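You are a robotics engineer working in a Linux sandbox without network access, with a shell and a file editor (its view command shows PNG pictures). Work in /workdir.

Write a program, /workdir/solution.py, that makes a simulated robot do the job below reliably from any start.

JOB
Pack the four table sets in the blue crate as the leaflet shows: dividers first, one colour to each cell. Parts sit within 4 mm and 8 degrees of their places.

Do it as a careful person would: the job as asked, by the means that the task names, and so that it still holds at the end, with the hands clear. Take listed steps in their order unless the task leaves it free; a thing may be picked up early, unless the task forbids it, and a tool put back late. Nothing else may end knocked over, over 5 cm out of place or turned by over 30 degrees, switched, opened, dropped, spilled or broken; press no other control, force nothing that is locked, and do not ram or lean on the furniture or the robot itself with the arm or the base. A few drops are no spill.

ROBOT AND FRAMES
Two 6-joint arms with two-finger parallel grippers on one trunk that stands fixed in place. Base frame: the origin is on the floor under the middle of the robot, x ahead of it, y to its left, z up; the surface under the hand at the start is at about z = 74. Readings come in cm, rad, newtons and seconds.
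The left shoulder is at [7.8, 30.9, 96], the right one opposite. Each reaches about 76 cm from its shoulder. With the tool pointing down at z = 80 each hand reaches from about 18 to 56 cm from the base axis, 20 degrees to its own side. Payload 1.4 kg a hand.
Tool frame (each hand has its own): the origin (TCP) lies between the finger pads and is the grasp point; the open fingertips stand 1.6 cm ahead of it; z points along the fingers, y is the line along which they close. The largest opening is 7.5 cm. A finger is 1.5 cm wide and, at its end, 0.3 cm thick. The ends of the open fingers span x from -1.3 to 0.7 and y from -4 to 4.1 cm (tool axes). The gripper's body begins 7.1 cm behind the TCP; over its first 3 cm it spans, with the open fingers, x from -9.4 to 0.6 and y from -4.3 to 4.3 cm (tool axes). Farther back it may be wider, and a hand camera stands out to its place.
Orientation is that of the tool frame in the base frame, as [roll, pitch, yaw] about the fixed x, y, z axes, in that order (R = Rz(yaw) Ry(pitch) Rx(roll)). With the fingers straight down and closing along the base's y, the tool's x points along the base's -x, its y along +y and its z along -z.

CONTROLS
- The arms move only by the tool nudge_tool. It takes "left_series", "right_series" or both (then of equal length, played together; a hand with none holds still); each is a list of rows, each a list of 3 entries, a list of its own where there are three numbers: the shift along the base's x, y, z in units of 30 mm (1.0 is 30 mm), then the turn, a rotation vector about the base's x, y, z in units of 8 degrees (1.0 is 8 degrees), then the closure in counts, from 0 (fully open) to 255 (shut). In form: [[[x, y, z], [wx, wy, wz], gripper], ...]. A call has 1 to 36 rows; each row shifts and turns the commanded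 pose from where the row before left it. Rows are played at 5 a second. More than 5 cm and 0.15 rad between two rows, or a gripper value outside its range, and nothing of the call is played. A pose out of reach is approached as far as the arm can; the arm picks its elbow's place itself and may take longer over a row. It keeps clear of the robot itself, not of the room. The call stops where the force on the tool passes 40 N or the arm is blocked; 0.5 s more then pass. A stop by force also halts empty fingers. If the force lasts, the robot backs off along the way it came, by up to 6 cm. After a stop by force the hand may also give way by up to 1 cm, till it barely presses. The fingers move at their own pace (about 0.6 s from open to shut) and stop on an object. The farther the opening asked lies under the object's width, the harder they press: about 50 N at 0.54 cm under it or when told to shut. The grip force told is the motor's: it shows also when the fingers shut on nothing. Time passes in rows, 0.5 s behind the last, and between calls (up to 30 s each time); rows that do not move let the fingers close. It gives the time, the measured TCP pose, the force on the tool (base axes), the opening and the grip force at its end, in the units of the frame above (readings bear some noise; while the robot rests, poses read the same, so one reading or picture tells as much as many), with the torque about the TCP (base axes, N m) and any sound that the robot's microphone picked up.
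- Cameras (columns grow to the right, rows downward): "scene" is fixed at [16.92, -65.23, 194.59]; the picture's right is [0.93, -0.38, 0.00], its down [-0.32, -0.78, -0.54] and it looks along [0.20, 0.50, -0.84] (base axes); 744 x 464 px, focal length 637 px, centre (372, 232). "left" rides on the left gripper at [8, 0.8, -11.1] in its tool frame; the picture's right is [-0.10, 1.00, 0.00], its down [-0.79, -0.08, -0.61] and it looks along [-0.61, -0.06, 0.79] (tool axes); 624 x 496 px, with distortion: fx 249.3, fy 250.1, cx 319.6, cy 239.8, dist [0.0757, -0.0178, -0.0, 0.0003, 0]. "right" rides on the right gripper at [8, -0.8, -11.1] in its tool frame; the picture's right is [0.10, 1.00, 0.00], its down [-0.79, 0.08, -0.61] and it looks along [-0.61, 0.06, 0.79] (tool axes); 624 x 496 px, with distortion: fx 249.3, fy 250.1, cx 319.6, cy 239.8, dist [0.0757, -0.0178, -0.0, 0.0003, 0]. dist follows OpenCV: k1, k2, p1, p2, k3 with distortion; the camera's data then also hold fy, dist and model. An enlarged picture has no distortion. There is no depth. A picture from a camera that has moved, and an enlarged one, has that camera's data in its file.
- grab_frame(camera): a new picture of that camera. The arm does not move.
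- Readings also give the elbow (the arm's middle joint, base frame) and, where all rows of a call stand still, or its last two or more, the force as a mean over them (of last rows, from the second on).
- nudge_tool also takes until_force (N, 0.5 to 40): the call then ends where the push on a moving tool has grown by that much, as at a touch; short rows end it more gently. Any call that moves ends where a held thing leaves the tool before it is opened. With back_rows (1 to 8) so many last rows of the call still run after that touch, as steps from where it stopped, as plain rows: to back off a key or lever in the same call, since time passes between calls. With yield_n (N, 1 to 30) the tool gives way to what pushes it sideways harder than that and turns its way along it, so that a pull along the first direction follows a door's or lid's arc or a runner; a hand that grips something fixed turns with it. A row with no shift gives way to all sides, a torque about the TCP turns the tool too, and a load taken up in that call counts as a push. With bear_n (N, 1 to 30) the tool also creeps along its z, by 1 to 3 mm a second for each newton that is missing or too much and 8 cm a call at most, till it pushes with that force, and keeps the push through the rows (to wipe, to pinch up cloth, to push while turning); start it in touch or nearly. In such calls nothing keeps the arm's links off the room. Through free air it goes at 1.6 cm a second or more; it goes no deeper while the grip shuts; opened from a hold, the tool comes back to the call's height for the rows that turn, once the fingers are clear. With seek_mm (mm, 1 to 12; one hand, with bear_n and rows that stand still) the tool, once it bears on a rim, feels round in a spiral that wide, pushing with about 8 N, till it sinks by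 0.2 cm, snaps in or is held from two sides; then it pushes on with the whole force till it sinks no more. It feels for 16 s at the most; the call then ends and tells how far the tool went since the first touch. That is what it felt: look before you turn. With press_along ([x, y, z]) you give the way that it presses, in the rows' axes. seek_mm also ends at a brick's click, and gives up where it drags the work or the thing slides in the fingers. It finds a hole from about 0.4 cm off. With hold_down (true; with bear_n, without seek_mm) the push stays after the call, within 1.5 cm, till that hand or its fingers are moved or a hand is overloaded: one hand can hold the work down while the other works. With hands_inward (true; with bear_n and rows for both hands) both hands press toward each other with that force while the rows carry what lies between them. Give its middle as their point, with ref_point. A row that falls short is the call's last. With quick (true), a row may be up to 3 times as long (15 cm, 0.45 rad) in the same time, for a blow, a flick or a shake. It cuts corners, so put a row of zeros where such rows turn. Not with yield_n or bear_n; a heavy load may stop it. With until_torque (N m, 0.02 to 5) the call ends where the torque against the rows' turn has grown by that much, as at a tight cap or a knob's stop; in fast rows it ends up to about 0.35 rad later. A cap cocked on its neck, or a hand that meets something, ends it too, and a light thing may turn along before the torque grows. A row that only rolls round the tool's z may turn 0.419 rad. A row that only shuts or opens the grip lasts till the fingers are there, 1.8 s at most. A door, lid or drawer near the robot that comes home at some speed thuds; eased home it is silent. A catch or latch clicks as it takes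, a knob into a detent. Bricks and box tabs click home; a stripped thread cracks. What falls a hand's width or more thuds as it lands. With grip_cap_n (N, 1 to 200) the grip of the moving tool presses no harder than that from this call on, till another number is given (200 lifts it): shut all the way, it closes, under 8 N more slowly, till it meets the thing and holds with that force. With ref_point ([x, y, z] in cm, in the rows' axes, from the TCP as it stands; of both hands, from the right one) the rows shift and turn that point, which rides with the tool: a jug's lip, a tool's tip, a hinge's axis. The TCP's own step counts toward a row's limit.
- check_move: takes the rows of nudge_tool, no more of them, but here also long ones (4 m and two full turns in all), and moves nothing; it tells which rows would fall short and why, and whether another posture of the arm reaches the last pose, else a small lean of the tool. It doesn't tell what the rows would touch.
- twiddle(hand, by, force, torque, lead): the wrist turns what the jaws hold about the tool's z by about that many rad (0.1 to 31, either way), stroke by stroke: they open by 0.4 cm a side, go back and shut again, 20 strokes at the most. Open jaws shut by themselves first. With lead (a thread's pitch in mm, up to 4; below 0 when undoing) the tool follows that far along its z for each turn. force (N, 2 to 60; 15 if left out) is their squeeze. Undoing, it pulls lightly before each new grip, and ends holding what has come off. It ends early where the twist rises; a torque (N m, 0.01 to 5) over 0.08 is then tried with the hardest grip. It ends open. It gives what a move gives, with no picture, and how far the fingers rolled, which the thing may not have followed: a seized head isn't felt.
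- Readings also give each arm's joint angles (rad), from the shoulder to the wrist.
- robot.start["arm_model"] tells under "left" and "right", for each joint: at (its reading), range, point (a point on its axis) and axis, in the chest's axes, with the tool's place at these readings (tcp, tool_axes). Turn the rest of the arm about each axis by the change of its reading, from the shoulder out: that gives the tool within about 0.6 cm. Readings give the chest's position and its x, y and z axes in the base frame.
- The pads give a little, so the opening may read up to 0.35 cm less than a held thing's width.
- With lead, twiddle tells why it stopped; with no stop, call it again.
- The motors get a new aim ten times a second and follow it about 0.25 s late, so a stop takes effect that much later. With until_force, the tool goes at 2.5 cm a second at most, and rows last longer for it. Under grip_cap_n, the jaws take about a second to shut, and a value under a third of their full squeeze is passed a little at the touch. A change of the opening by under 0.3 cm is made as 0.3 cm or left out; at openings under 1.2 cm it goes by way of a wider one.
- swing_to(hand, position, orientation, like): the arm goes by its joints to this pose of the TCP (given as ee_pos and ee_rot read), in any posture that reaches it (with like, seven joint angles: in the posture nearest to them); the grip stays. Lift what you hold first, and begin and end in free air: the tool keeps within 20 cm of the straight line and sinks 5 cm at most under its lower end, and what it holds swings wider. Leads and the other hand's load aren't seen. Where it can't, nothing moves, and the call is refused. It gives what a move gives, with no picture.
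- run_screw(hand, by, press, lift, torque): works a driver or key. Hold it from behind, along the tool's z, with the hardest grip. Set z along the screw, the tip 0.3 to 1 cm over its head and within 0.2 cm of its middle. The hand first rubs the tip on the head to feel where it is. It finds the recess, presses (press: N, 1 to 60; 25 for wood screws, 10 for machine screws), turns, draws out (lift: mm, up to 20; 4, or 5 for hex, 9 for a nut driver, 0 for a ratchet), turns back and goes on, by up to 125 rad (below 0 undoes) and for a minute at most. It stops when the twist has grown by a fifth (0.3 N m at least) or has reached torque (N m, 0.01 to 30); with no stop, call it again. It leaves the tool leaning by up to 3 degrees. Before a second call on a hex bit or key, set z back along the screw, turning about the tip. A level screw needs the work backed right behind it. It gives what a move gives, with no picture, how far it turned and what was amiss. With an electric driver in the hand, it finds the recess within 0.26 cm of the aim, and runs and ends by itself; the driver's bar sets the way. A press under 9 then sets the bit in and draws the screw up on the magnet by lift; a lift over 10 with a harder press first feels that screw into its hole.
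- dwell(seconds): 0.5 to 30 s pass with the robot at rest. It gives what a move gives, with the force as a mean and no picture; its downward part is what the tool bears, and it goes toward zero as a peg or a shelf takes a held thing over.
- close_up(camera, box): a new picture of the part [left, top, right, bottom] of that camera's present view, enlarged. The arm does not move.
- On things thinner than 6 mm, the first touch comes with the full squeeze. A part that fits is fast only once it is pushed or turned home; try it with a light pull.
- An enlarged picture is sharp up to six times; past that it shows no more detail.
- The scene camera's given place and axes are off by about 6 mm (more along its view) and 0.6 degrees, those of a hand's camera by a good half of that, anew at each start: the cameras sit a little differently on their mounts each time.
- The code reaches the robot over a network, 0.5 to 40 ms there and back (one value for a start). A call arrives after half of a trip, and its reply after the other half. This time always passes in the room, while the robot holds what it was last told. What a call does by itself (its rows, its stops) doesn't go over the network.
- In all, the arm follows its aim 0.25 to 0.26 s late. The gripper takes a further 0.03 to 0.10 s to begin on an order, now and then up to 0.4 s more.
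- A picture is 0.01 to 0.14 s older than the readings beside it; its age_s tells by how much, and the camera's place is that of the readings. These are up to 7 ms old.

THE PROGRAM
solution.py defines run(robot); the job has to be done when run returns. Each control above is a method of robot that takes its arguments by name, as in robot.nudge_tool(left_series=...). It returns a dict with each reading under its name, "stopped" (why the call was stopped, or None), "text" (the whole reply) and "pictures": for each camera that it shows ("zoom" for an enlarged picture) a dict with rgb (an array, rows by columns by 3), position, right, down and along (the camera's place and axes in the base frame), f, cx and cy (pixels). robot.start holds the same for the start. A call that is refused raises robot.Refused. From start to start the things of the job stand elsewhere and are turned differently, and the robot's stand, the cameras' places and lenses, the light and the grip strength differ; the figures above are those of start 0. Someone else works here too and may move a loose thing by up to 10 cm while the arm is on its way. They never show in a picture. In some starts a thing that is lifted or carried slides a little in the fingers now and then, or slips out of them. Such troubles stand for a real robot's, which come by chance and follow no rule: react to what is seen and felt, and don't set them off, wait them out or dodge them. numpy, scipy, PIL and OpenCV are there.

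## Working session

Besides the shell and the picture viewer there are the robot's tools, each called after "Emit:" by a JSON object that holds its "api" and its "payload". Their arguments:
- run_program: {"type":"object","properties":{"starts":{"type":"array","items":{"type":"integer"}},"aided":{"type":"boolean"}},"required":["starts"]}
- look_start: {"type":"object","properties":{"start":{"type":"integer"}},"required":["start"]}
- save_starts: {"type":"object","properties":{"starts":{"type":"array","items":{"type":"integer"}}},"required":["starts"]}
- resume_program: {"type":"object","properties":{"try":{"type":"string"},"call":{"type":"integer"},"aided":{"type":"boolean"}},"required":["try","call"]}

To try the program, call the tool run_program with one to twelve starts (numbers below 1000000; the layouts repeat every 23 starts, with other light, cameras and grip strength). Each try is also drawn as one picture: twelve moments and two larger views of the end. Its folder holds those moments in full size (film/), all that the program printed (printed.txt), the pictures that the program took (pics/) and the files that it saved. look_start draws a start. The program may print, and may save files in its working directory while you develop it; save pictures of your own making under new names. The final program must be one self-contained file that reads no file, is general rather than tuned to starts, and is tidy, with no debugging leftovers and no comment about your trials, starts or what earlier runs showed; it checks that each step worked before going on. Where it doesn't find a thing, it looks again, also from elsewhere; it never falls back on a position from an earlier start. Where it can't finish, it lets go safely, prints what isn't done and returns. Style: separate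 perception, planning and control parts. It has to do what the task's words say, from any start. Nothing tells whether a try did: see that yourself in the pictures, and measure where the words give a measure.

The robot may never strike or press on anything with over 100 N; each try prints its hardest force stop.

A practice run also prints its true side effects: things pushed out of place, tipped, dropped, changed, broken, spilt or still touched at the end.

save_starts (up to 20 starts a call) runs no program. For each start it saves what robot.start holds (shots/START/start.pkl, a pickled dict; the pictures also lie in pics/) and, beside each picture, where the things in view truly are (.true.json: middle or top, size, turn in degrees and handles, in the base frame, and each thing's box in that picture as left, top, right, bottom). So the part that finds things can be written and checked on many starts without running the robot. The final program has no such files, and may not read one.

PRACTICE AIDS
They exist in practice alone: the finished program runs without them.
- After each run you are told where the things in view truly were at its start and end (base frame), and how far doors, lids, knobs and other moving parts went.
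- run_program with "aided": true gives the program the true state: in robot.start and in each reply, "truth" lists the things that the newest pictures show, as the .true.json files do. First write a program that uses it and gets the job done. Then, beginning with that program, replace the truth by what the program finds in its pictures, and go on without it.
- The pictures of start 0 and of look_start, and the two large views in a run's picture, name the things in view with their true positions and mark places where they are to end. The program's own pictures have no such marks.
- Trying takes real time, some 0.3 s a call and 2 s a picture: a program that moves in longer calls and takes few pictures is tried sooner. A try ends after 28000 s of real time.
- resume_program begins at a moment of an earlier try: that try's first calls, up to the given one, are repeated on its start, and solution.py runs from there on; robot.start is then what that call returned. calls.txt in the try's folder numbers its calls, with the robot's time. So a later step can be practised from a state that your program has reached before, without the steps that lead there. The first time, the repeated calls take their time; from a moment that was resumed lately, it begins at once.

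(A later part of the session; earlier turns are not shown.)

```bash
cd /workdir; wc -l src/*; grep -n "find_crate\|discover_crate\|LOOKOUTS\|def viewpoint\|def folded\|def persist\|crate_candidates\|def calibrate" src/*.py
```

```text
   188 src/a_base.py
   240 src/b_shapes.py
   435 src/c_perception.py
   615 src/d_world.py
   542 src/e_planning.py
   178 src/f_control.py
   549 src/g_task.py
   121 src/z_dev.py
  2868 total
src/d_world.py:540:    def crate_candidates(self, view):
src/d_world.py:547:    def discover_crate(self, view):
src/d_world.py:550:        for pose in self.crate_candidates(view):
src/e_planning.py:475:def folded(outward):
src/e_planning.py:480:LOOKOUTS = (('scene', 60, 60), ('scene', 10, 85), ('scene', 85, 10), ('left', -20, 20), ('left', 0, 20),
src/e_planning.py:502:def viewpoint(hand, surroundings, target, used):
src/g_task.py:65:    def find_crate(self):
src/g_task.py:66:        for camera, *turns in LOOKOUTS:
src/g_task.py:69:            self.crate_known = any(self.world.discover_crate(self.rig.picture(camera, pose[:3, 3], 22))
src/g_task.py:70:                                   for pose in self.world.crate_candidates(self.rig.picture(camera))[:2])
src/g_task.py:97:    def calibrate(self, name):
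src/g_task.py:490:            self.scout.find_crate()
src/g_task.py:515:        self.scout.find_crate()
src/g_task.py:526:    def persist(self, action):
```

```bash
cd /workdir; cat dev/t75.py; cat dev/h.py; cat dev/build.sh; ls runs/038_start302; cat runs/038_start302/printed.txt | head -50
```

```text
exec(open('/workdir/dev/h.py').read())
files=sorted(glob.glob(f'/workdir/runs/038_start302/pics/*zoom.png'),key=lambda f:int(f.split('/')[-1].split('_')[0]))
ims=[]
for f in [files[i] for i in (2,3,4,5,7,8)]:
    im=cv2.imread(f); m=colour_share(blurred(im[:,:,::-1].astype(np.float32),.7),'blue')
    ims+=[cv2.resize(im,(465,330)),cv2.resize(np.dstack([m*255]*3).astype(np.uint8),(465,330))]
sheet(ims,4)
import sys,glob,json,pickle,time,os
os.environ['OMP_NUM_THREADS']='1';os.environ['OPENBLAS_NUM_THREADS']='1'
for _f in sorted(glob.glob('/workdir/'+os.environ.get('SRC','src')+'/[a-y]_*.py')): exec(compile(open(_f).read(),_f,'exec'))
np.set_printoptions(precision=2,suppress=True,linewidth=170)
def undist(p):
    p=dict(p)
    if p.get('dist') is not None:
        K=np.array([[p['f'],0,p['cx']],[0,p['fy'],p['cy']],[0,0,1]]);K2=K.copy();K2[1,1]=p['f']
        p['rgb']=cv2.undistort(np.ascontiguousarray(p['rgb']),K,np.array(p['dist']),None,K2)
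    return p
def loadpic(f):
    j=json.load(open(f[:-3]+'json')); j['rgb']=cv2.imread(f)[:,:,::-1]; return undist(j)
def draw(view,items,k=2,gain=1.3):
    im=cv2.resize(np.clip(view.rgb[:,:,::-1]*gain,0,255).astype(np.uint8),None,fx=k,fy=k,interpolation=cv2.INTER_CUBIC)
    for pts,col,txt in items:
        u=(view.project(pts)+.5)*k-.5
        for p in u: cv2.circle(im,(int(p[0]*16),int(p[1]*16)),14,col,-1,cv2.LINE_AA,4)
        if txt and len(u): cv2.putText(im,txt,tuple(u.mean(0).astype(int)),0,.45,(0,255,255),1)
    return im
def overlay(w,view,k=2,txt={},gain=1.3):
    it=[]
    for t in w.things:
        pose=inverse(w.cameras[view.camera].pose)@t.pose
        o=visible_outline(view,t,pose,w.blockers(view.camera,t,pose)); it.append((apply(pose,o.points),(255,0,255),txt.get(t,'')))
    return draw(view,it,k,gain)
def sheet(ims,nc,out='/workdir/dev/a.png'):
    H=max(i.shape[0] for i in ims);W=max(i.shape[1] for i in ims)
    ims=[np.pad(i,((0,H-i.shape[0]),(0,W-i.shape[1]),(0,0))) for i in ims]
    while len(ims)%nc: ims.append(ims[0]*0)
    cv2.imwrite(out,np.vstack([np.hstack(ims[i:i+nc]) for i in range(0,len(ims),nc)]))
def truth_pose(t):
    kind=t['name'].split()[-1]; col=t['name'].split()[0]
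    T=shift(t['centre'][0],t['centre'][1],t['foot_top_z'][0])@turn('z',(t['yaw']+(0 if kind=='divider' else 90))*DEG)
    if kind=='spoon': T=T@shift(-.35)
    return kind,col,T
cd /workdir; if [ "$1" = final ]; then cat src/[a-y]_*.py > solution.py; else cat src/[a-z]_*.py $1 > solution.py; fi; python3 -c "import solution"; wc -l solution.py
calls.txt
events.pkl
film
film.png
log.txt
pics
printed.txt
solution.py
Setback: the crate was not found.
Setback: the crate was not found.
Setback: the crate was not found.
Nothing is packed: the crate was not found.
real 323 s cpu 45
```

```bash
cd /workdir; sed -n 1,135p src/g_task.py; sed -n 478,549p src/g_task.py
```

```text
# ======================================================================================================
# TASK
# ======================================================================================================

class Scout:
    """Takes the arms through free air, and keeps the world up to date with what their cameras see."""

    def __init__(self, world, rig):
        self.world, self.rig = world, rig
        self.used = {name: [] for name in HANDS}
        self.clues, self.crate_known = [], False

    def travel(self, hand, q, gap=FULL_GAP):
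        """Takes an arm to joint readings; empty fingers take a gap on the way."""
        load = self.world.load_of(hand)
        if not load:
            self.rig.set_gap(hand, gap)
        surroundings = surroundings_of(self.world, [load], [self.world.other(hand)])
        self.rig.fly(hand, plan_path(hand, surroundings, q, hand.gap if load else max(gap, hand.gap), load))

    def park(self, hand, outward=60):
        if np.linalg.norm(hand.reading - folded(outward)) > 0.1:
            self.travel(hand, folded(outward))

    def make_room(self, worker, tools, target):
        """Has the other arm stand clear of a worker's way through some tool poses, with its camera on a target."""
        watcher = self.world.other(worker)
        q = watching_posture(self.world, watcher, worker, [worker.reading_for(tool) for tool in tools], target)
        if q is not watcher.reading:
            self.travel(watcher, q)

    def look(self, cameras, subject=None, target=None, radius=17.0):
        """Takes pictures and updates all that they show. Gives them, and whether the subject was found."""
        world = self.world
        views = [self.rig.picture(camera, subject.middle if subject else target, radius) for camera in cameras]
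        if world.observe(views, world.crate) is False:
            matched, shown = world.agreement(views, world.crate)
            if matched < 0.45 * (shown - 20):
                self.crate_known = False
                raise Setback('the crate is not where it was')
        for thing, view in itertools.product(world.things, views):
            if thing not in (subject, world.crate):
                world.take_in(view, thing)
        for view in views if subject else ():
            world.reconsider(view, subject)
        return views, subject and world.observe(views, subject)

    def confirm(self, thing, *camera_sets):
        """Gives the first pictures that show a thing. If none does and no hand has it, it counts as lost."""
        for cameras in camera_sets:
            views, seen = self.look(cameras, thing)
            if seen and not self.world.miscoloured(views, thing):
                return views
        if not thing.holder:
            self.lose(thing)
        raise Setback(f'the {thing} is not where it was')

    def lose(self, thing):
        self.clues.insert(0, thing.middle)
        self.world.things.remove(thing)
        self.world.shake(thing.middle)

    def find_crate(self):
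        for camera, *turns in LOOKOUTS:
            for outward, name in sorted(zip(turns, HANDS), reverse=True):
                self.park(self.world.hands[name], outward)
            self.crate_known = any(self.world.discover_crate(self.rig.picture(camera, pose[:3, 3], 22))
                                   for pose in self.world.crate_candidates(self.rig.picture(camera))[:2])
            if self.crate_known:
                return
        raise Setback('the crate was not found')

    def scan(self, name, spots):
        """Views of spots on the table, each from a new posture of a hand, and one by the scene camera.

        Each comes with its camera's pose relative to the crate, which outlasts later corrections."""
        world, hand, records = self.world, self.world.hands[name], []
        self.park(world.other(hand))
        for spot in spots:
            q = viewpoint(hand, surroundings_of(world), spot, self.used[name])
            if q is not None:
                self.used[name].append(q)
                self.travel(hand, q)
                view, = self.look([name])[0]
                world.see_jaws(view)
                records.append((view, inverse(world.crate.pose) @ view.pose))
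        view, = self.look(['scene'], target=np.mean(spots, axis=0) + 3 * Z, radius=20)[0]
        return records + [(view, inverse(world.crate.pose) @ view.pose)]

    def discover(self, records, wanted, centre=None):
        for view, local in records:
            view.pose = self.world.crate.pose @ local
        self.world.discover([view for view, _ in records], wanted, centre)

    def calibrate(self, name):
        """Learns an arm's errors from views of the crate."""
        crate = self.world.crate
        self.scan(name, [crate.pose[:3, 3]] * 3)
        matched, shown = self.world.agreement([self.rig.picture(name)], crate)
        if matched < 0.75 * max(shown, 50):
            raise Setback(f'the {name} camera does not show the crate where it should be')

    def survey(self, wanted):
        """Calibrates the arms and finds the parts beside the crate."""
        crate, records = self.world.crate, []
        for name, side in SIDE.items():
            self.calibrate(name)
            records += self.scan(name, crate.pose[:3, 3] + SURVEY_SPOTS * (1, side, 1))
        self.discover(records, wanted)

    def search(self, wanted):
        """Looks for missing parts: where they were last seen, near their like, and then all over the table."""
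        world = self.world
        clues = self.clues[:world.missing(wanted).total()]
        centres = clues + [clue + 13 * offset for clue in clues for offset in circle(3)]
        centres += [thing.middle for kind, _ in world.missing(wanted) for thing in world.of_kind(kind)]
        centres += [world.crate.middle + y * Y for y in (-35, 35, 0)]
        for area in apart(np.array([shift(x, y, TABLE_Z) for x, y, _ in centres]), 12, 8):
            if world.missing(wanted):
                records = self.scan('left' if area[1, 3] > 0 else 'right', apply(area, 4 * circle(3)))
                self.discover(records, wanted, area[:3, 3] if clues else None)

    def look_over(self):
        """Sees whether the table sets have stayed where they were put."""
        world, target = self.world, self.world.crate.middle + 4 * Z
        for hand in world.hands.values():
            self.make_room(hand, [hand.pose], target)
        views, _ = self.look(CAMERAS, target=target, radius=20)
        for kind in ('spoon', 'cup', 'bowl', 'dish'):
            for thing in world.of_kind(kind):
                world.observe(views, thing)



    def uncover(self, place):
        """Moves the vessels of later steps off a place, onto free spots."""
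        for vessel in stack_at(self.world, place):
            if ORDER.index(vessel.kind) > ORDER.index(place.kind):
                route = Router(self.world, vessel).to_any(self.free_spots())
                if not route.take:
                    raise Setback(f'the {vessel} is in the way')
                self.carry(vessel, route)

    def fill_one(self, places):
        if not self.scout.crate_known:
            self.scout.find_crate()
        for place in places:
            self.uncover(place)
        missing = self.world.missing(self.wanted)
        if any(missing[place.kind, place.colour] for place in places):
            self.scout.search(self.wanted)
        thing, self.latest, route = self.choose(places) or (None, places[0], None)
        self.latest.attempts += 1
        for load in self.world.loads:
            if load is not thing:
                self.handler.set_aside(load)
                raise Setback(f'the {load} could not be packed as it was held')
        if thing is None:
            for doubtful in self.unpacked(places[0].kind):
                self.scout.lose(doubtful)
            raise Setback(f'no {places[0].colour} {places[0].kind} is within reach')
        self.carry(thing, route)
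        if route.stop is not self.latest and (route := Router(self.world, thing).best_route(self.latest)).take:
            self.carry(thing, route)

    def get_bearings(self):
        self.world.forget()
        for name, hand in self.world.hands.items():
            self.world.see_jaws(self.rig.picture(name))
            self.rig.get_in_step(hand)
        self.scout.find_crate()
        self.steps = leaflet_steps(self.world.crate)
        self.scout.survey(self.wanted)
        self.scout.search(self.wanted)

    def stand_back(self):
        for thing in self.world.loads:
            self.handler.set_aside(thing)
        for hand in sorted(self.world.hands.values(), key=lambda hand: -hand.pose[2, 3]):
            self.scout.park(hand, 20)

    def persist(self, action):
        return any(self.attempt(action) for _ in range(3))

    def fill_all(self):
        """Fills places until a look over the crate shows none empty, or until trying has become hopeless."""
        while (places := self.open_places()) and self.setbacks < self.SETBACKS:
            if max(place.attempts for place in places) >= self.ATTEMPTS:
                break
            self.attempt(self.fill_one, places)
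            if not self.open_places():
                self.persist(self.scout.look_over)

    def pack(self):
        if not self.persist(self.get_bearings):
            print('Nothing is packed: the crate was not found.')
            return
        self.fill_all()
        self.persist(self.stand_back)
        left = [f'{place.colour} {place.kind}' for place in self.places if not self.occupant(place)]
        print('Not packed: ' + ', '.join(left) + '.' if left else 'All parts are packed.')


def run(robot):
    Packer(robot).pack()
```

```bash
cd /workdir; sed -n 525,615p src/d_world.py; sed -n 465,542p src/e_planning.py; cat runs/038_start302/log.txt | head -40; ls runs/038_start302/pics | head -60
```

```text
        """Weighs whether a part that has fallen is really the other way round, if a picture can tell."""
        pose = inverse(view.pose) @ thing.pose
        across, along, _ = abs(unit(inverse(pose)[:3, 3] - thing.shape.middle))
        if thing.conviction > 40 or (across > 0.5 if thing.kind == 'spoon' else along < 0.5):
            return
        reversal, spread = REVERSALS[thing.kind], loose_spread(thing.shape, 0.1)
        sightings = [self.fit(view, thing, option, spread) for option in (pose, pose @ reversal)]
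        if all(sightings):
            misses, reversed_misses = ((1 - sighting.quality) * sighting.count + sighting.surprise / 4
                                       for sighting in sightings)
            thing.conviction += reversed_misses - misses
        if thing.conviction < 0:
            thing.conviction = 2 - thing.conviction
            self.tracker.turn(thing, reversal)

    def crate_candidates(self, view):
        """Poses in the room at which a picture may show the crate, turned as little as can be from how it stood."""
        search = ColourSearch(view, self.crate, view.pose[2, 3] - TABLE_Z, view.mask_of(view.robot))
        return [max((view.pose @ pose @ turn('z', quarter * 90 * DEG) for quarter in range(4)),
                    key=lambda turned: turned[:3, 0] @ self.crate.pose[:3, 0])
                for pose in search.standing(view.pose, TABLE_Z, STANDING_YAWS['crate'])]

    def discover_crate(self, view):
        """Finds the crate in a picture that shows most of it. True if that worked."""
        tip = 0.1 if view.camera in HANDS else 0.02
        for pose in self.crate_candidates(view):
            sighting = self.fit(view, self.crate, inverse(view.pose) @ pose, spread_of(2.5, (tip, tip, 0.07)))
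            if sighting and sighting.quality > self.SURE and sighting.count > 125:
                pose = stood_at(TABLE_Z, view.pose @ sighting.pose, view.pose[:3, 3])
                self.put(self.crate, pose, resting_spread(pose, 5.0, 0.1, 0.05))
                self.tracker.absorb(self.cameras[view.camera], self.crate, sighting)
                return self.observe([view], self.crate)
        return False


STANDING_YAWS = {'crate': (-45 * DEG, 45 * DEG), 'divider': (65 * DEG, 115 * DEG), 'spoon': (-10 * DEG, 10 * DEG),
                 'dish': (0, 0), 'bowl': (0, 0), 'cup': (0, 0)}
# How a part that has fallen tends to lie, and the turns after which it looks nearly the same.
ATTITUDES = {'divider': [turn('x', 90 * DEG)], 'spoon': [turn('y', 86 * DEG), turn('y', -90 * DEG)],
             **{kind: [turn('x', angle * DEG) for angle in (0, 15, *angles)]
                for kind, *angles in (('dish', 30), ('bowl', 50), ('cup', 60, 87, 180))}}
REVERSALS = {'divider': shift(z=4.2) @ turn('x', math.pi), 'cup': shift(z=5.8) @ turn('x', math.pi),
             'spoon': turn('z', math.pi)}
SPIN_DOUBT = {'crate': 0.03, 'divider': 0.03, 'spoon': 0.1, 'dish': 0.002, 'bowl': 0.002, 'cup': 0.002}
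# A spoon stands square on the width of its handle, and leans against its pocket only toward its back or its hollow.
TIP_DOUBT = {'crate': 0.001, 'divider': 0.03, 'spoon': (0.003, 0.05), 'dish': 0.003, 'bowl': 0.003, 'cup': 0.003}
# How a part that is let go settles off its aim: sideways, about the vertical, in height and in tilt.
SETTLING = {'divider': (0.04, 0.003, 0.02, 0.002), 'spoon': (0.06, 0.08, 0.02, (0.008, 0.03)),
            'dish': (0.2, 0, 0.02, 0.002), 'bowl': (0.2, 0, 0.03, 0.005), 'cup': (0.2, 0, 0.04, 0.015)}


def ground_distance(one, other):
    return np.linalg.norm((one.pose - other.pose)[:2, 3])


def is_wide(spread):
    """Whether a pose is so doubtful that an outline may settle on the wrong edges."""
    return np.trace(spread[:3, :3]) > 0.6


def held_spread(thing, local):
    """How a thing may sit otherwise between the fingers. A flat one can only slide and turn along their pads."""
    side, twist = {'divider': (0.015, 0.002), 'spoon': (0.08, 0.03)}.get(thing.kind, (0.15, 0.08))
    return spread_of((0.4, side, 0.4), (twist, 0.08, min(twist, 0.04)), inverse(local) @ shift(z=0.7))


def triangles_from(camera, bodies):
    """The triangles of (pose, shape) pairs in a camera's axes."""
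    return np.concatenate([np.zeros((0, 3, 3))]
                          + [apply(inverse(camera) @ pose, shape.triangles) for pose, shape in bodies])


def stood_at(height, pose, eye):
    """A seen pose, set upright and slid along its line of sight to a height."""
    ray = pose[:3, 3] - eye
    return plumb(pose, eye + ray * (height - eye[2]) / ray[2])


def mistakable(thing, pose, other):
    """Whether a thing at a pose would have much of its brim where another part has its own."""
    if other.kind not in BRIMS:
        return False
    distances, _ = KDTree(apply(other.pose, BRIMS[other.kind])).query(apply(pose, BRIMS[thing.kind]))
    return np.median(distances) < 0.9


def overlap(thing, pose, other):
    """Whether a thing at a pose would stand where another one is."""
    def covers(shape, frame, point):
        return (abs(apply(inverse(frame), point)[:2]) < shape.corners[:, :2].max(axis=0) + 1.0).all()
    return covers(other.shape, other.pose, pose[:3, 3]) or covers(thing.shape, pose, other.pose[:3, 3])


# ------------------------------------------------------------------------------------------------------
# Postures to look from
# ------------------------------------------------------------------------------------------------------

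# The line of sight that passes clear of the fingers, as the z axis of a frame on the tool.
SIGHT = shift(8.0, 0, -11.1) @ turn('y', -14 * DEG)


def folded(outward):
    return np.array([-outward * DEG, -0.25, 1.95, 0.95, math.pi / 2, 0])


# The cameras that scan the table while nothing on it is known, with how far the left and the right arm turn outward.
LOOKOUTS = (('scene', 60, 60), ('scene', 10, 85), ('scene', 85, 10), ('left', -20, 20), ('left', 0, 20),
            ('left', -45, 20), ('right', 25, -40), ('left', 25, 20), ('right', 20, -10))


@functools.cache
def high_postures(name):
    """A stock of postures high above the table, each with the frame of its line of sight."""
    postures = RANDOM.uniform((-1.3, -0.5, 0.7, 0.3, 0.5, -1.8), (1.1, 0.9, 2.3, 1.33, 2.65, 1.8), (25000, 6))
    tools = np.array([tool_at(name, q) for q in postures])
    high = tools[:, 2, 3] > CRUISING_Z
    return postures[high], tools[high] @ SIGHT


def sight_postures(hand, target, distances, aside):
    """Readings at which a hand's camera has a target at most an angle aside, each with the camera's place."""
    postures, eyes = high_postures(hand.name)
    seen = np.einsum('nji,nj->ni', eyes[:, :3, :3], target - eyes[:, :3, 3])
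    facing = (abs(unit(seen)[:, :2]) < np.sin([5 * DEG, aside])).all(axis=1)
    facing &= (distances[0] < seen[:, 2]) & (seen[:, 2] < distances[1])
    return [(q - hand.excess(q), eye[:3, 3]) for q, eye in zip(postures[facing], eyes[facing])]


def viewpoint(hand, surroundings, target, used):
    """A posture from which a hand's camera sees a target: steeply, and unlike the used ones."""
    def cost(option):
        q, eye = option
        novelty = min([np.linalg.norm((q - other) * (1.5, 1, 1, 1, 1, 0.5)) for other in used] + [1.0])
        return (0.4 / (novelty + 0.01) - 2.5 * unit(eye - target)[2] + ramp(np.linalg.norm(eye - target), 42, 58)
                + 0.1 * np.linalg.norm(q - hand.reading))

    options = sorted(sight_postures(hand, target, (29, 58), 14 * DEG), key=cost)
    return next((q for q, _ in options if surroundings.arm_clearance(hand, q, FULL_GAP, limit=4) > 3.5), None)


def watching_posture(world, hand, worker, postures, target):
    """A posture from which a hand watches a target, clear of the other arm on its way through some postures.

    It should look across the worker's own line of sight, past the worker, and not block the scene camera's view."""
    way = [q for start, end in zip([worker.reading] + postures, postures) for q in np.linspace(start, end, 5)]
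    busy = Obstacles([body for q in way for body in worker.bodies(q, FULL_GAP)[2:]])
    surroundings = surroundings_of(world)
    probes, across = target + np.vstack([0 * Z, 3.5 * circle(6)]), tool_at(worker.name, postures[-1])[:3, 1]

    def hidden(eye, arm, q):
        return behind(probes - eye, triangles_from(shift(*eye), arm.bodies(q, FULL_GAP)[2:]), 0).mean()

    def view_cost(q, eye):
        sight = unit(eye - target)
        return (np.linalg.norm(eye - target) / 50 - sight[2] + ramp(abs(sight @ across), 0.45, 0)
                + 2 * hidden(eye, worker, postures[-1]) + 0.15 * np.linalg.norm(q - hand.reading)
                + 0.4 * (q is not hand.reading))

    options = sight_postures(hand, target, (36, 65), 25 * DEG)
    if (abs(unit(apply(inverse(hand.pose @ SIGHT), target)) - Z) < (0.2, 0.55, 0.2)).all():
        options.append((hand.reading, (hand.pose @ SIGHT)[:3, 3]))
    best = math.inf, folded(70)
    for cost, q in sorted(((view_cost(*option), option[0]) for option in options), key=lambda option: option[0]):
        if cost < best[0] and surroundings.arm_clearance(hand, q, FULL_GAP, limit=4) > 3:
            room = busy.clearance(hand.bodies(q, FULL_GAP), 13)
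            cost += ramp(room, 13, 7) + 0.7 * hidden(world.cameras['scene'].pose[:3, 3], hand, q)
            if room > 7 and cost < best[0]:
                best = cost, q
    return best[1]
   5    5.6   move r [ -8.13 -26.2    5.18] miss [-1.3  0.6 -3.6] dq [-2  4  9 -2  0 -2] F [ 4 -2  3] 7.5
   6    9.5   move l [-9.99 14.59  5.5 ] miss [ 0.7  0.2 -1.7] dq [ 2  2  5 -6  0 -3] F [4 4 4] 7.5
   8   12.3   move r [-11.41  -3.71   0.38] miss [-1.3  1.7  3.6] dq [ -4 -12  -3   7   0  -2] F [ 1  4 -4] 7.5
   9   15.8   move l [ 13.53 -19.4    0.19] miss [ 0.8 -2.   2. ] dq [ 1  2 -9  6 -6 17] F [ 1  2 -2] 7.5
  11   20.1   move l [-25.22  23.23  -0.2 ] miss [-0.  -0.8 -0.8] dq [ 4 -8 10 -7  3 -9] F [1 4 2] 7.5
  12   24.2   move r [25.25 22.9  -0.45] miss [ 1.1  2.2 -5.9] dq [  0  18   5  -4 -13   3] F [ 4 -2  2] 7.5
  14   26.2   move r [-1.38 -4.93  0.59] miss [-0.5  0.7 -2.4] dq [-2  6  2  2 -7 -1] F [ 0  2 -4] 7.5
  15   31.4   move l [ 23.91 -37.36   0.12] miss [-1.7 -2.4 -0.9] dq [  1   1   1   2 -12  18] F [-2  2 -4] 7.5
  19   37.9   move l [1.86 9.82 0.09] miss [-0.5 -1.9 -0.8] dq [ 5  0  3  0 -1  5] F [-4 -2 -3] 7.5
  22   43.2   move l [ -8.15 -19.61   0.08] miss [ 2.3 -2.   2. ] dq [  0   6 -11  -2   2   1] F [ 0  3 -3] 7.5
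  26   49.3   move l [ 5.35 31.84 -0.2 ] miss [-1.3  0.4 -0.5] dq [  0  -2   3   1   2 -14] F [4 0 3] 7.5
  27   53.0   move r [-4.87 27.65 -0.09] miss [-0.7 -1.8  0.6] dq [-1 -8  5  1  3 -3] F [5 1 3] 7.5
  31   60.1   move r [  4.93 -27.4   -0.06] miss [0.9 1.2 2. ] dq [ 4 -2 -5  2  2 17] F [-4  4 -2] 7.5
  33   63.0   move r [ 1.17 14.32 -0.2 ] miss [ 0.2 -0.5 -2. ] dq [ -8   6   2  -1 -11   0] F [ 2 -1  2] 7.5
  36   63.0 SETBACK the crate was not found
  44   75.7   move r [-13.56 -29.05   0.25] miss [-2.7  3.7  2.4] dq [  5 -24  10   5  15  13] F [ 0  4 -2] 7.5
  45   78.7   move l [-11.15  12.34   0.18] miss [-0.4  0.9  0.9] dq [-1 -1 -2 -1  2 -7] F [ 1 -2 -2] 7.5
  47   81.3   move r [-11.27  -3.99  -0.26] miss [-0.5  2.1 -1.2] dq [ 1 -9 11 -2  5  3] F [ 1  5 -5] 7.5
  48   84.6   move l [ 13.62 -19.49  -0.09] miss [-1.6 -2.  -2.4] dq [ 0 -1  8  1 -6 16] F [-1  1  0] 7.5
  50   88.8   move l [-24.98  23.23   0.24] miss [0.5 3.6 4. ] dq [  6   2 -13  -4   6 -10] F [1 1 0] 7.5
  51   93.0   move r [25.22 22.89  0.05] miss [ 5.4 -0.4  0.7] dq [ -4  21 -19  -2 -12  -9] F [ 4 -2  2] 7.5
  53   95.0   move r [-1.8  -4.67 -0.07] miss [ 0.2  0.4 -2.1] dq [ 1  5  2 -1 -2 -4] F [6 0 3] 7.5
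  54  100.2   move l [ 23.87 -37.83  -0.38] miss [-2.2 -2.  -1.4] dq [  0  -1   4   2 -10  17] F [ 4 -2  3] 7.5
  57  104.5   move l [1.91 9.78 0.14] miss [-1.3 -0.4 -0.7] dq [ 0 -3  4  1 -2 -1] F [-4 -1 -3] 7.5
  61  110.8   move l [ -8.07 -19.76   0.07] miss [ 2.1 -2.   2.7] dq [ -1   4 -11  -2   0   6] F [2 0 3] 7.5
  64  116.3   move l [ 5.37 31.83 -0.27] miss [-3.5  2.6  0.2] dq [ -3  -4   1   7  14 -18] F [ 1 -2  0] 7.5
  65  120.1   move r [-4.71 27.61  0.29] miss [ 0.6  0.9 -0.6] dq [ 0  4 -1 -3 -2 -3] F [ 2 -1 -2] 7.5
  69  127.2   move r [  4.81 -27.66   0.06] miss [-2.1 -1.4  0.3] dq [ 0 -6  4  2 16 16] F [ 0  3 -3] 7.5
  71  130.3   move r [ 1.47 14.58 -0.03] miss [1.  0.4 0.2] dq [ 2  3 -3 -2  3  2] F [-1 -2 -1] 7.5
  74  130.3 SETBACK the crate was not found
  82  142.4   move r [-13.69 -29.14  -0.04] miss [-2.4  4.2 -1.4] dq [  3 -14  14   6   5   3] F [1 3 0] 7.5
  83  145.3   move l [-10.95  12.13   0.03] miss [-0.2  2.2  2.4] dq [-2  0 -7 -1  3 -7] F [ 0 -3 -1] 7.5
  85  147.9   move r [-11.31  -4.07   0.15] miss [-0.4  3.3 -1.3] dq [ 1 -9 11  3  2  0] F [ 2  6 -4] 7.5
  86  151.3   move l [ 13.6  -19.62  -0.25] miss [ 0.  -0.6 -0.8] dq [-3  0  3 -3 -5 14] F [-2  1  1] 7.5
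  88  155.5   move l [-25.14  23.09   0.08] miss [-2.   3.6  2.8] dq [ -3   9 -16   1   5 -10] F [1 3 1] 7.5
  89  159.6   move r [25.22 22.79  0.03] miss [7.7 0.2 0.1] dq [ -1  23 -15 -14 -14 -11] F [ 1 -2 -1] 7.5
  91  161.6   move r [-2.03 -4.74 -0.01] miss [ 2.7  1.3 -0.7] dq [ 9  7 -2 -6  2  0] F [6 0 3] 7.5
  92  166.8   move l [ 24.07 -37.81  -0.25] miss [ 0.1 -2.1 -1.5] dq [ -3   6   1  -3 -12  17] F [4 0 2] 7.5
  95  171.1   move l [1.68 9.79 0.15] miss [-1.3 -1.  -2. ] dq [ 2  0  6  1 -2  3] F [ 1 -3  1] 7.5
  99  176.8   move l [ -8.07 -19.7    0.2 ] miss [ 1.2 -1.   1.1] dq [-4  4 -6  0 -5  3] F [ 3  0 -2] 7.5
000_left.json
000_left.png
000_right.json
000_right.png
000_scene.json
000_scene.png
001_zoom.json
001_zoom.png
003_zoom.json
003_zoom.png
008_zoom.json
008_zoom.png
012_zoom.json
012_zoom.png
016_zoom.json
016_zoom.png
021_zoom.json
021_zoom.png
022_zoom.json
022_zoom.png
023_zoom.json
023_zoom.png
026_zoom.json
026_zoom.png
027_zoom.json
027_zoom.png
030_zoom.json
030_zoom.png
031_zoom.json
031_zoom.png
032_zoom.json
032_zoom.png
036_zoom.json
036_zoom.png
037_zoom.json
037_zoom.png
038_zoom.json
038_zoom.png
042_zoom.json
042_zoom.png
044_zoom.json
044_zoom.png
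045_zoom.json
045_zoom.png
046_zoom.json
046_zoom.png
051_zoom.json
051_zoom.png
054_zoom.json
054_zoom.png
059_zoom.json
059_zoom.png
063_zoom.json
063_zoom.png
067_zoom.json
067_zoom.png
071_zoom.json
071_zoom.png
072_zoom.json
072_zoom.png
```

```bash
cd /workdir; cat dev/t40.py; cat src/z_dev.py; sed -n 1,60p src/f_control.py
```

```text
# replay the calibration phase with a fresh world
exec(open('/workdir/dev/rp.py').read())
for run in sorted(glob.glob('/workdir/runs/02[0-9]*'))[int(sys.argv[1])::2]:
    run=run.split('/')[-1]; st=int(run.split('start')[1])
    ws=sorted(glob.glob(f'/workdir/runs/{run}/w*.pkl'),key=lambda f:int(f.split('/w')[-1][:-4]))
    if len(ws)<20: continue
    T=json.load(open(f'/workdir/shots/{st%23}/pics/000_scene.true.json')); T=T.get('things') if isinstance(T,dict) else T
    x=[x for x in T if x['name']=='blue crate'][0]; true=shift(*x['centre'][:2],74)@turn('z',(x['yaw']+90)*DEG)
    w=World(pickle.load(open(f'/workdir/shots/{st}/start.pkl','rb'))); t0=time.time()
    files=sorted(glob.glob(f'/workdir/runs/{run}/pics/*zoom.png'),key=lambda f:int(f.split('/')[-1].split('_')[0]))
    for k,f in zip(HANDS,files): w.see_jaws(w.view(k,loadpic(f)))
    out=''; known=False
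    for f in ws[:19]:
        o,vs,_=_U(open(f,'rb')).load(); k,n,cam,_,_=vs[0]
        for nm,h in w.hands.items():
            g=o.hands[nm]; w.tracker.drift(h,np.linalg.norm(g.reading-h.reading)); h.reading,h.play,h.gap=g.reading,g.play,g.gap; h.assume(h.errors)
        v=w.view(cam,loadpic(files[k]))
        if not known: known=w.discover_crate(v); out+=f' D{cam[0]}{int(bool(known))}'; continue
        w.observe([v],w.crate); m,s=w.agreement([v],w.crate); out+=' %s%s'%(cam[0],'%d'%(100*m/s) if s else '-')
        if cam!='scene': w.see_jaws(v)
    print(st,out,(twist_between(true,w.crate.pose)*[1,1,1,57,57,57]).round(1)[[0,1,5]],'%.0fs'%(time.time()-t0))


# ---- development hooks ----
import pickle as _pk, time as _tm, traceback as _tb
np.set_printoptions(precision=2, suppress=True, linewidth=200)
_F = None; _EV = []; _S = dict(n=0, t=0, truth={}, ids={}, agree={})
def _log(*a): print('%4d %6.1f' % (_S['n'], _S['t']), *a, file=_F, flush=True)
def _id(t): return _S['ids'].setdefault(t, len(_S['ids']))
def _nm(t): return '%s%s%d' % (t.colour[0], t.kind[:3], _id(t))
def _tw(a, b): return twist_between(a, b) * [10, 10, 10, 57.3, 57.3, 57.3]
class _Proxy:
    def __init__(s, r): s._r = r; s.start = r.start; s.Refused = r.Refused
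    def __getattr__(s, name):
        def f(**k):
            r = getattr(s._r, name)(**k); _S['n'] += 1; _S['t'] = r.get('time', _S['t'])
            if not r.get('pictures'): _S['truth'] = {}
            elif r.get('truth'):
                T = r['truth']; T = T.get('things') if isinstance(T, dict) else T
                _S['truth'].update({(x['name'], tuple(x['centre'])): x for x in T if 'centre' in x})
            W = ('sound', 'heard', 'thud', 'click', 'out of reach', 'stop')
            if r.get('stopped') or any(w in r['text'] for w in W[:-1]): _log('TEXT', r['stopped'], [l for l in r['text'].split('\n') if any(w in l for w in W)])
            return r
        return f
def _wrap(cls, name):
    def deco(f):
        orig = getattr(cls, name); setattr(cls, name, lambda *a, **k: f(orig, *a, **k))
    return deco
@_wrap(World, 'read')
def _(o, w, reply, commands=None): o(w, reply, commands); _S['reply'] = reply
@_wrap(World, 'view')
def _(o, w, camera, picture):
    v = o(w, camera, picture); v.n = _S['n']; _S['k'] = v.k = _S.get('k', -1) + 1; return v
def _dump(name, w, views, extra=None):
    _pk.dump((w, [(v.k, v.n, v.camera, v.pose, v.robot) for v in views], extra), open(name, 'wb'))
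@_wrap(World, 'observe')
def _(o, w, views, t, *a):
    if t is w.crate: _dump('w%03d.pkl' % _S['n'], w, views, (_S.get('focus'), list(_S['truth'].values())))
    return o(w, views, t, *a)
@_wrap(World, 'discover')
def _(o, w, views, *a): _dump('d%03d.pkl' % _S['n'], w, views, a); return o(w, views, *a)
def _truth_rel(w, t):
    T = list(_S['truth'].values())
    for x in T:
        if x['name'] == 'blue crate': _S['crate'] = shift(*x['centre'][:2], 74) @ turn('z', (x['yaw'] + 90) * DEG)
    if 'crate' not in _S: return ''
    est = apply(inverse(w.crate.pose) @ t.pose, t.shape.middle)
    c = [(apply(inverse(_S['crate']), x['centre']), x) for x in T if x['name'].startswith(t.colour) and x['name'].endswith(t.kind)]
    c = [e for e in c if np.linalg.norm(e[0] - est) < 6]
    return 'true-est %s tilt %s/%.0f' % (((c[0][0] - est) * 10).round(1), c[0][1]['tilt'], tilt_of(t.pose) / DEG) if c else ''
@_wrap(Scout, 'look')
def _(o, p, cams, f=None, *a, **k):
    w = p.world; before = f and f.local; c0 = w.crate.pose
    views, res = o(p, cams, f, *a, **k); s = ''
    for v in views:
        s += ' ' + v.camera[0] + ':' + ','.join('%d/%d' % w.agreement([v], t) for t in (w.crate, f) if t)
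        im = cv2.resize(np.clip(v.rgb[:, :, ::-1] * 1.3, 0, 255).astype(np.uint8), None, fx=1.5, fy=1.5, interpolation=cv2.INTER_CUBIC)
        for t in w.things:
            pose = inverse(v.pose) @ t.pose
            if not v.contains(apply(pose, t.shape.cloud[::10])).any(): continue
            u = (v.project(apply(pose, visible_outline(v, t, pose, w.blockers(v, t, pose)).points)) + .5) * 1.5 - .5
            for q in u: cv2.circle(im, (int(q[0] * 16), int(q[1] * 16)), 10, (255, 0, 255), -1, cv2.LINE_AA, 4)
        cv2.putText(im, str(v.n), (5, 20), 0, .7, (0, 255, 255), 2); cv2.imwrite('ov%03d.jpg' % v.n, im)
    ends = ''
    if f and f.kind == 'divider' and (f.holder or f.in_crate): ends = (apply(inverse(w.crate.pose) @ f.pose, [12.7 * X, -12.7 * X]) - (0, 0, 4.6)).ravel().round(2)
    _log('look', res, s, *(('| d', _tw(before, f.local).round(1), _truth_rel(w, f), ends) if f else ()))
    return views, res
@_wrap(Rig, 'follow')
def _(o, rig, h, path, *a, **k):
    q0 = h.reading.copy(); o(rig, h, path, *a, **k); _EV.append(('follow', _S['n'], h.name, q0, path[-1], rig.drives[h].command, h.reading.copy(), rig.drives[h].heading.copy()))
    a, b, c = (tool_at(h.name, q) for q in (q0, path[-1], h.reading))
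    _log('  move', h.name[0], (b - a)[:3, 3], 'miss', ((c - b)[:3, 3] * 10).round(1), 'dq', ((h.reading - path[-1]) * 1000).round().astype(int), 'F', np.round(_S['reply'][h.name + '_force']).astype(int), h.gap)
@_wrap(Rig, 'grip')
def _(o, rig, h, gap): o(rig, h, gap); _log('  grip', round(gap, 2), '->', h.gap, h.grip_force)
@_wrap(Handler, 'pick')
def _(o, p, t, hold):
    _S['focus'] = t; _log('PICK', _nm(t), hold.hand.name, 'cost %.1f' % hold.cost, t.pose[:3, 3], 'off %.1f tilt %.0f lean %.0f elbow %.2f' % (hold.grasp.holding[0, 3], 180 - tilt_of(hold.grasp.holding) / DEG, math.asin(hold.tool[2, 1]) / DEG, hold.hand.reading_for(hold.tool)[2])); return o(p, t, hold)
@_wrap(Handler, 'put_down')
def _(o, p, t, goal, hold):
    _log('PUT', _nm(t), goal.local[:3, 3], 'cost %.1f elbow %.2f' % (hold.cost, hold.hand.reading_for(hold.tool)[2])); r = o(p, t, goal, hold)
    _log('PLACED', _nm(t), ((t.pose - goal.pose)[:3, 3] * 10).round(1), 'tilt %.1f misfit %.2f' % (tilt_of(t.local) / DEG, misfit(t, goal.pose)), 'stag', (10 * stagger(p.world, t, goal))[:2].round(1), _truth_rel(p.world, t)); return r
@_wrap(Scout, 'discover')
def _(o, p, r, wanted, *a):
    old = list(p.world.things); o(p, r, wanted, *a); _log('FOUND', len(p.world.things), *['%s %s' % (_nm(t), t.pose[:3, 3].round(1)) + (' ' + _truth_rel(p.world, t) if len(old) > 12 else '') for t in p.world.things if t not in old], 'MISSING', dict(p.world.missing(wanted)))
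@_wrap(World, 'reconsider')
def _(o, w, v, t):
    c, l = t.conviction, t.local; o(w, v, t)
    if c != t.conviction: _log('  FLIP?', v.camera, '%.1f -> %.1f' % (c, t.conviction), 'FLIPPED' * (l is not t.local))
@_wrap(Setback, '__init__')
def _(o, e, *a):
    o(e, *a); _log('SETBACK', *a); _S['sb'] = _S.get('sb', 0) + 1
    if _S['sb'] > _MAXSB: raise RuntimeError('too many setbacks')
_MAXSB = 12
@_wrap(Packer, 'stand_back')
def _(o, p):
    o(p); _log('FINAL', *['%s%s:%.2f/%d' % (q.colour[0], q.kind[:3], min([misfit(t, q.pose) for t in p.world.of_kind(q.kind, q.colour)] + [99]), q.attempts) for q in p.places])
@_wrap(Scout, 'look_over')
def _(o, p):
    b = {t: t.local for t in p.world.things}; o(p); _log('FINAL look_over moved', *['%s:%.1f' % (_nm(t), 10 * np.linalg.norm(apply(t.local, t.shape.middle) - apply(l, t.shape.middle))) for t, l in b.items() if t.kind in ('cup', 'spoon')])
@_wrap(Packer, 'fill_one')
def _(o, p, *a, **k):
    if sum(q.attempts for q in p.places) > 4 + _MAXSB + sum(q.attempts > 0 for q in p.places): raise RuntimeError('too many redos')
    r, p.rig.robot = p.rig.robot, None; _pk.dump((p, _S['ids']), open('ck%03d.pkl' % _S['n'], 'wb')); p.rig.robot = r
    return o(p, *a, **k)
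class _U(_pk.Unpickler):
    def find_class(s, m, n): return globals()[n] if n in globals() and not m.startswith(('numpy', 'scipy', 'coll')) else super().find_class(m, n)
@_wrap(Packer, '__init__')
def _(o, p, robot):
    if robot.start['time'] == 0: return o(p, robot)
    name = open('/workdir/dev/resume.txt').read().split(); q, _S['ids'] = _U(open('/workdir/runs/%s/ck%03d.pkl' % (name[0], int(name[1])), 'rb')).load()
    vars(p).update(vars(q)); p.rig.robot = robot; _S['n'] = int(name[1]); _S['resumed'] = True
@_wrap(Packer, 'get_bearings')
def _(o, p): _S.get('resumed') or o(p)
_run = run
def run(robot):
    global _F; _F = open('log.txt', 'w'); t0 = _tm.time()
    import sys, types
    if __name__ not in sys.modules or vars(sys.modules[__name__]) is not globals():
        m = sys.modules[__name__] = types.ModuleType(__name__); vars(m).update(globals())
    try: _run(_Proxy(robot))
    except Exception: _log(_tb.format_exc()); print(_tb.format_exc()[-400:])
    finally: _pk.dump((None, _EV), open('events.pkl', 'wb')); print('real %.0f s cpu %.0f' % (_tm.time() - t0, _tm.process_time()))


# ======================================================================================================
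# CONTROL
# ======================================================================================================

class Setback(Exception):
    """A move or a step did not work out. It may be tried again."""


class Drive:
    """Commands for one arm. Friction makes each joint rest short of its command, so the command leads the goal."""
    LEAST_TURN = 0.0012

    def __init__(self, hand):
        self.hand, self.command, self.closure = hand, hand.reading, 0
        self.heading = np.zeros(6)
        self.friction = np.ones((2, 6))

    def usual_lead(self, q):
        torques = abs(gravity_torques(self.hand.name, q))
        return np.array([4.5, 2.0, 6.0, 8.5, 9.0, 9.0]) / 1000 + torques * np.array([0, 2.0, 2.0, 7.0, 10.0, 0]) / 1000

    def commands_along(self, path):
        """The commands under which the readings follow a path. A joint that is to stay is eased off."""
        commands, reached, lead = [], self.hand.reading, self.command - self.hand.reading
        limit = self.usual_lead(reached) * np.where(abs(path - reached).max(axis=0) > self.LEAST_TURN, 2.5, 0.5)
        lead = np.clip(lead, -limit, limit)
        for q in path:
            moving = abs(q - reached) > self.LEAST_TURN
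            self.heading = np.where(moving, np.sign(q - reached), self.heading)
            needed = self.usual_lead(q) * np.where(self.heading > 0, *self.friction)
            sticking = self.heading * lead - abs(q - self.hand.reading) / 4
            lead, reached = np.where(moving, [self.heading * np.maximum(needed, sticking), q], [lead, reached])
            commands.append(within_limits(reached + lead))
        return commands

    def learn(self, before):
        """Learns the friction from how far the joints that have just moved rest behind their command."""
        q = self.hand.reading
        share = np.clip(self.heading * (self.command - q) / self.usual_lead(q), 0.3, 2.5)
        for row, sign in zip(self.friction, (1, -1)):
            row += 0.25 * (share - row) * ((self.heading == sign) & (sign * (q - before) > 0.004))

    def rows(self, commands, stride):
        """Rows for nudge_tool that pass through the commands, moving by about stride in each."""
        poses = [tool_at(self.hand.name, q) for q in [self.command] + commands]
        steps = [np.linalg.norm(twist_between(*pair).reshape(2, 3), axis=1) for pair in zip(poses, poses[1:])]
        lengths = np.cumsum([0] + [max(distance, 32 * angle) + 1e-6 for distance, angle in steps])
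        count = math.ceil(lengths[-1] / stride) + min(3, int(1.5 * lengths[-1] / stride))
        paces = np.minimum(np.minimum(np.arange(1, count + 1) / 2, np.arange(count, 0, -1) ** 1.5 / 6), 1)
        rows, last = [], poses[0]
        for length in np.cumsum(paces) / paces.sum() * lengths[-1]:
            q = [np.interp(length, lengths, joint) for joint in np.transpose([self.command] + commands)]
            pose = tool_at(self.hand.name, q)
            rows.append([((pose[:3, 3] - last[:3, 3]) / 3).tolist(),
                         (rotation_vector(pose @ inverse(last)) / (8 * DEG)).tolist(), self.closure])
            last = pose
        self.command = commands[-1]
        return rows
```

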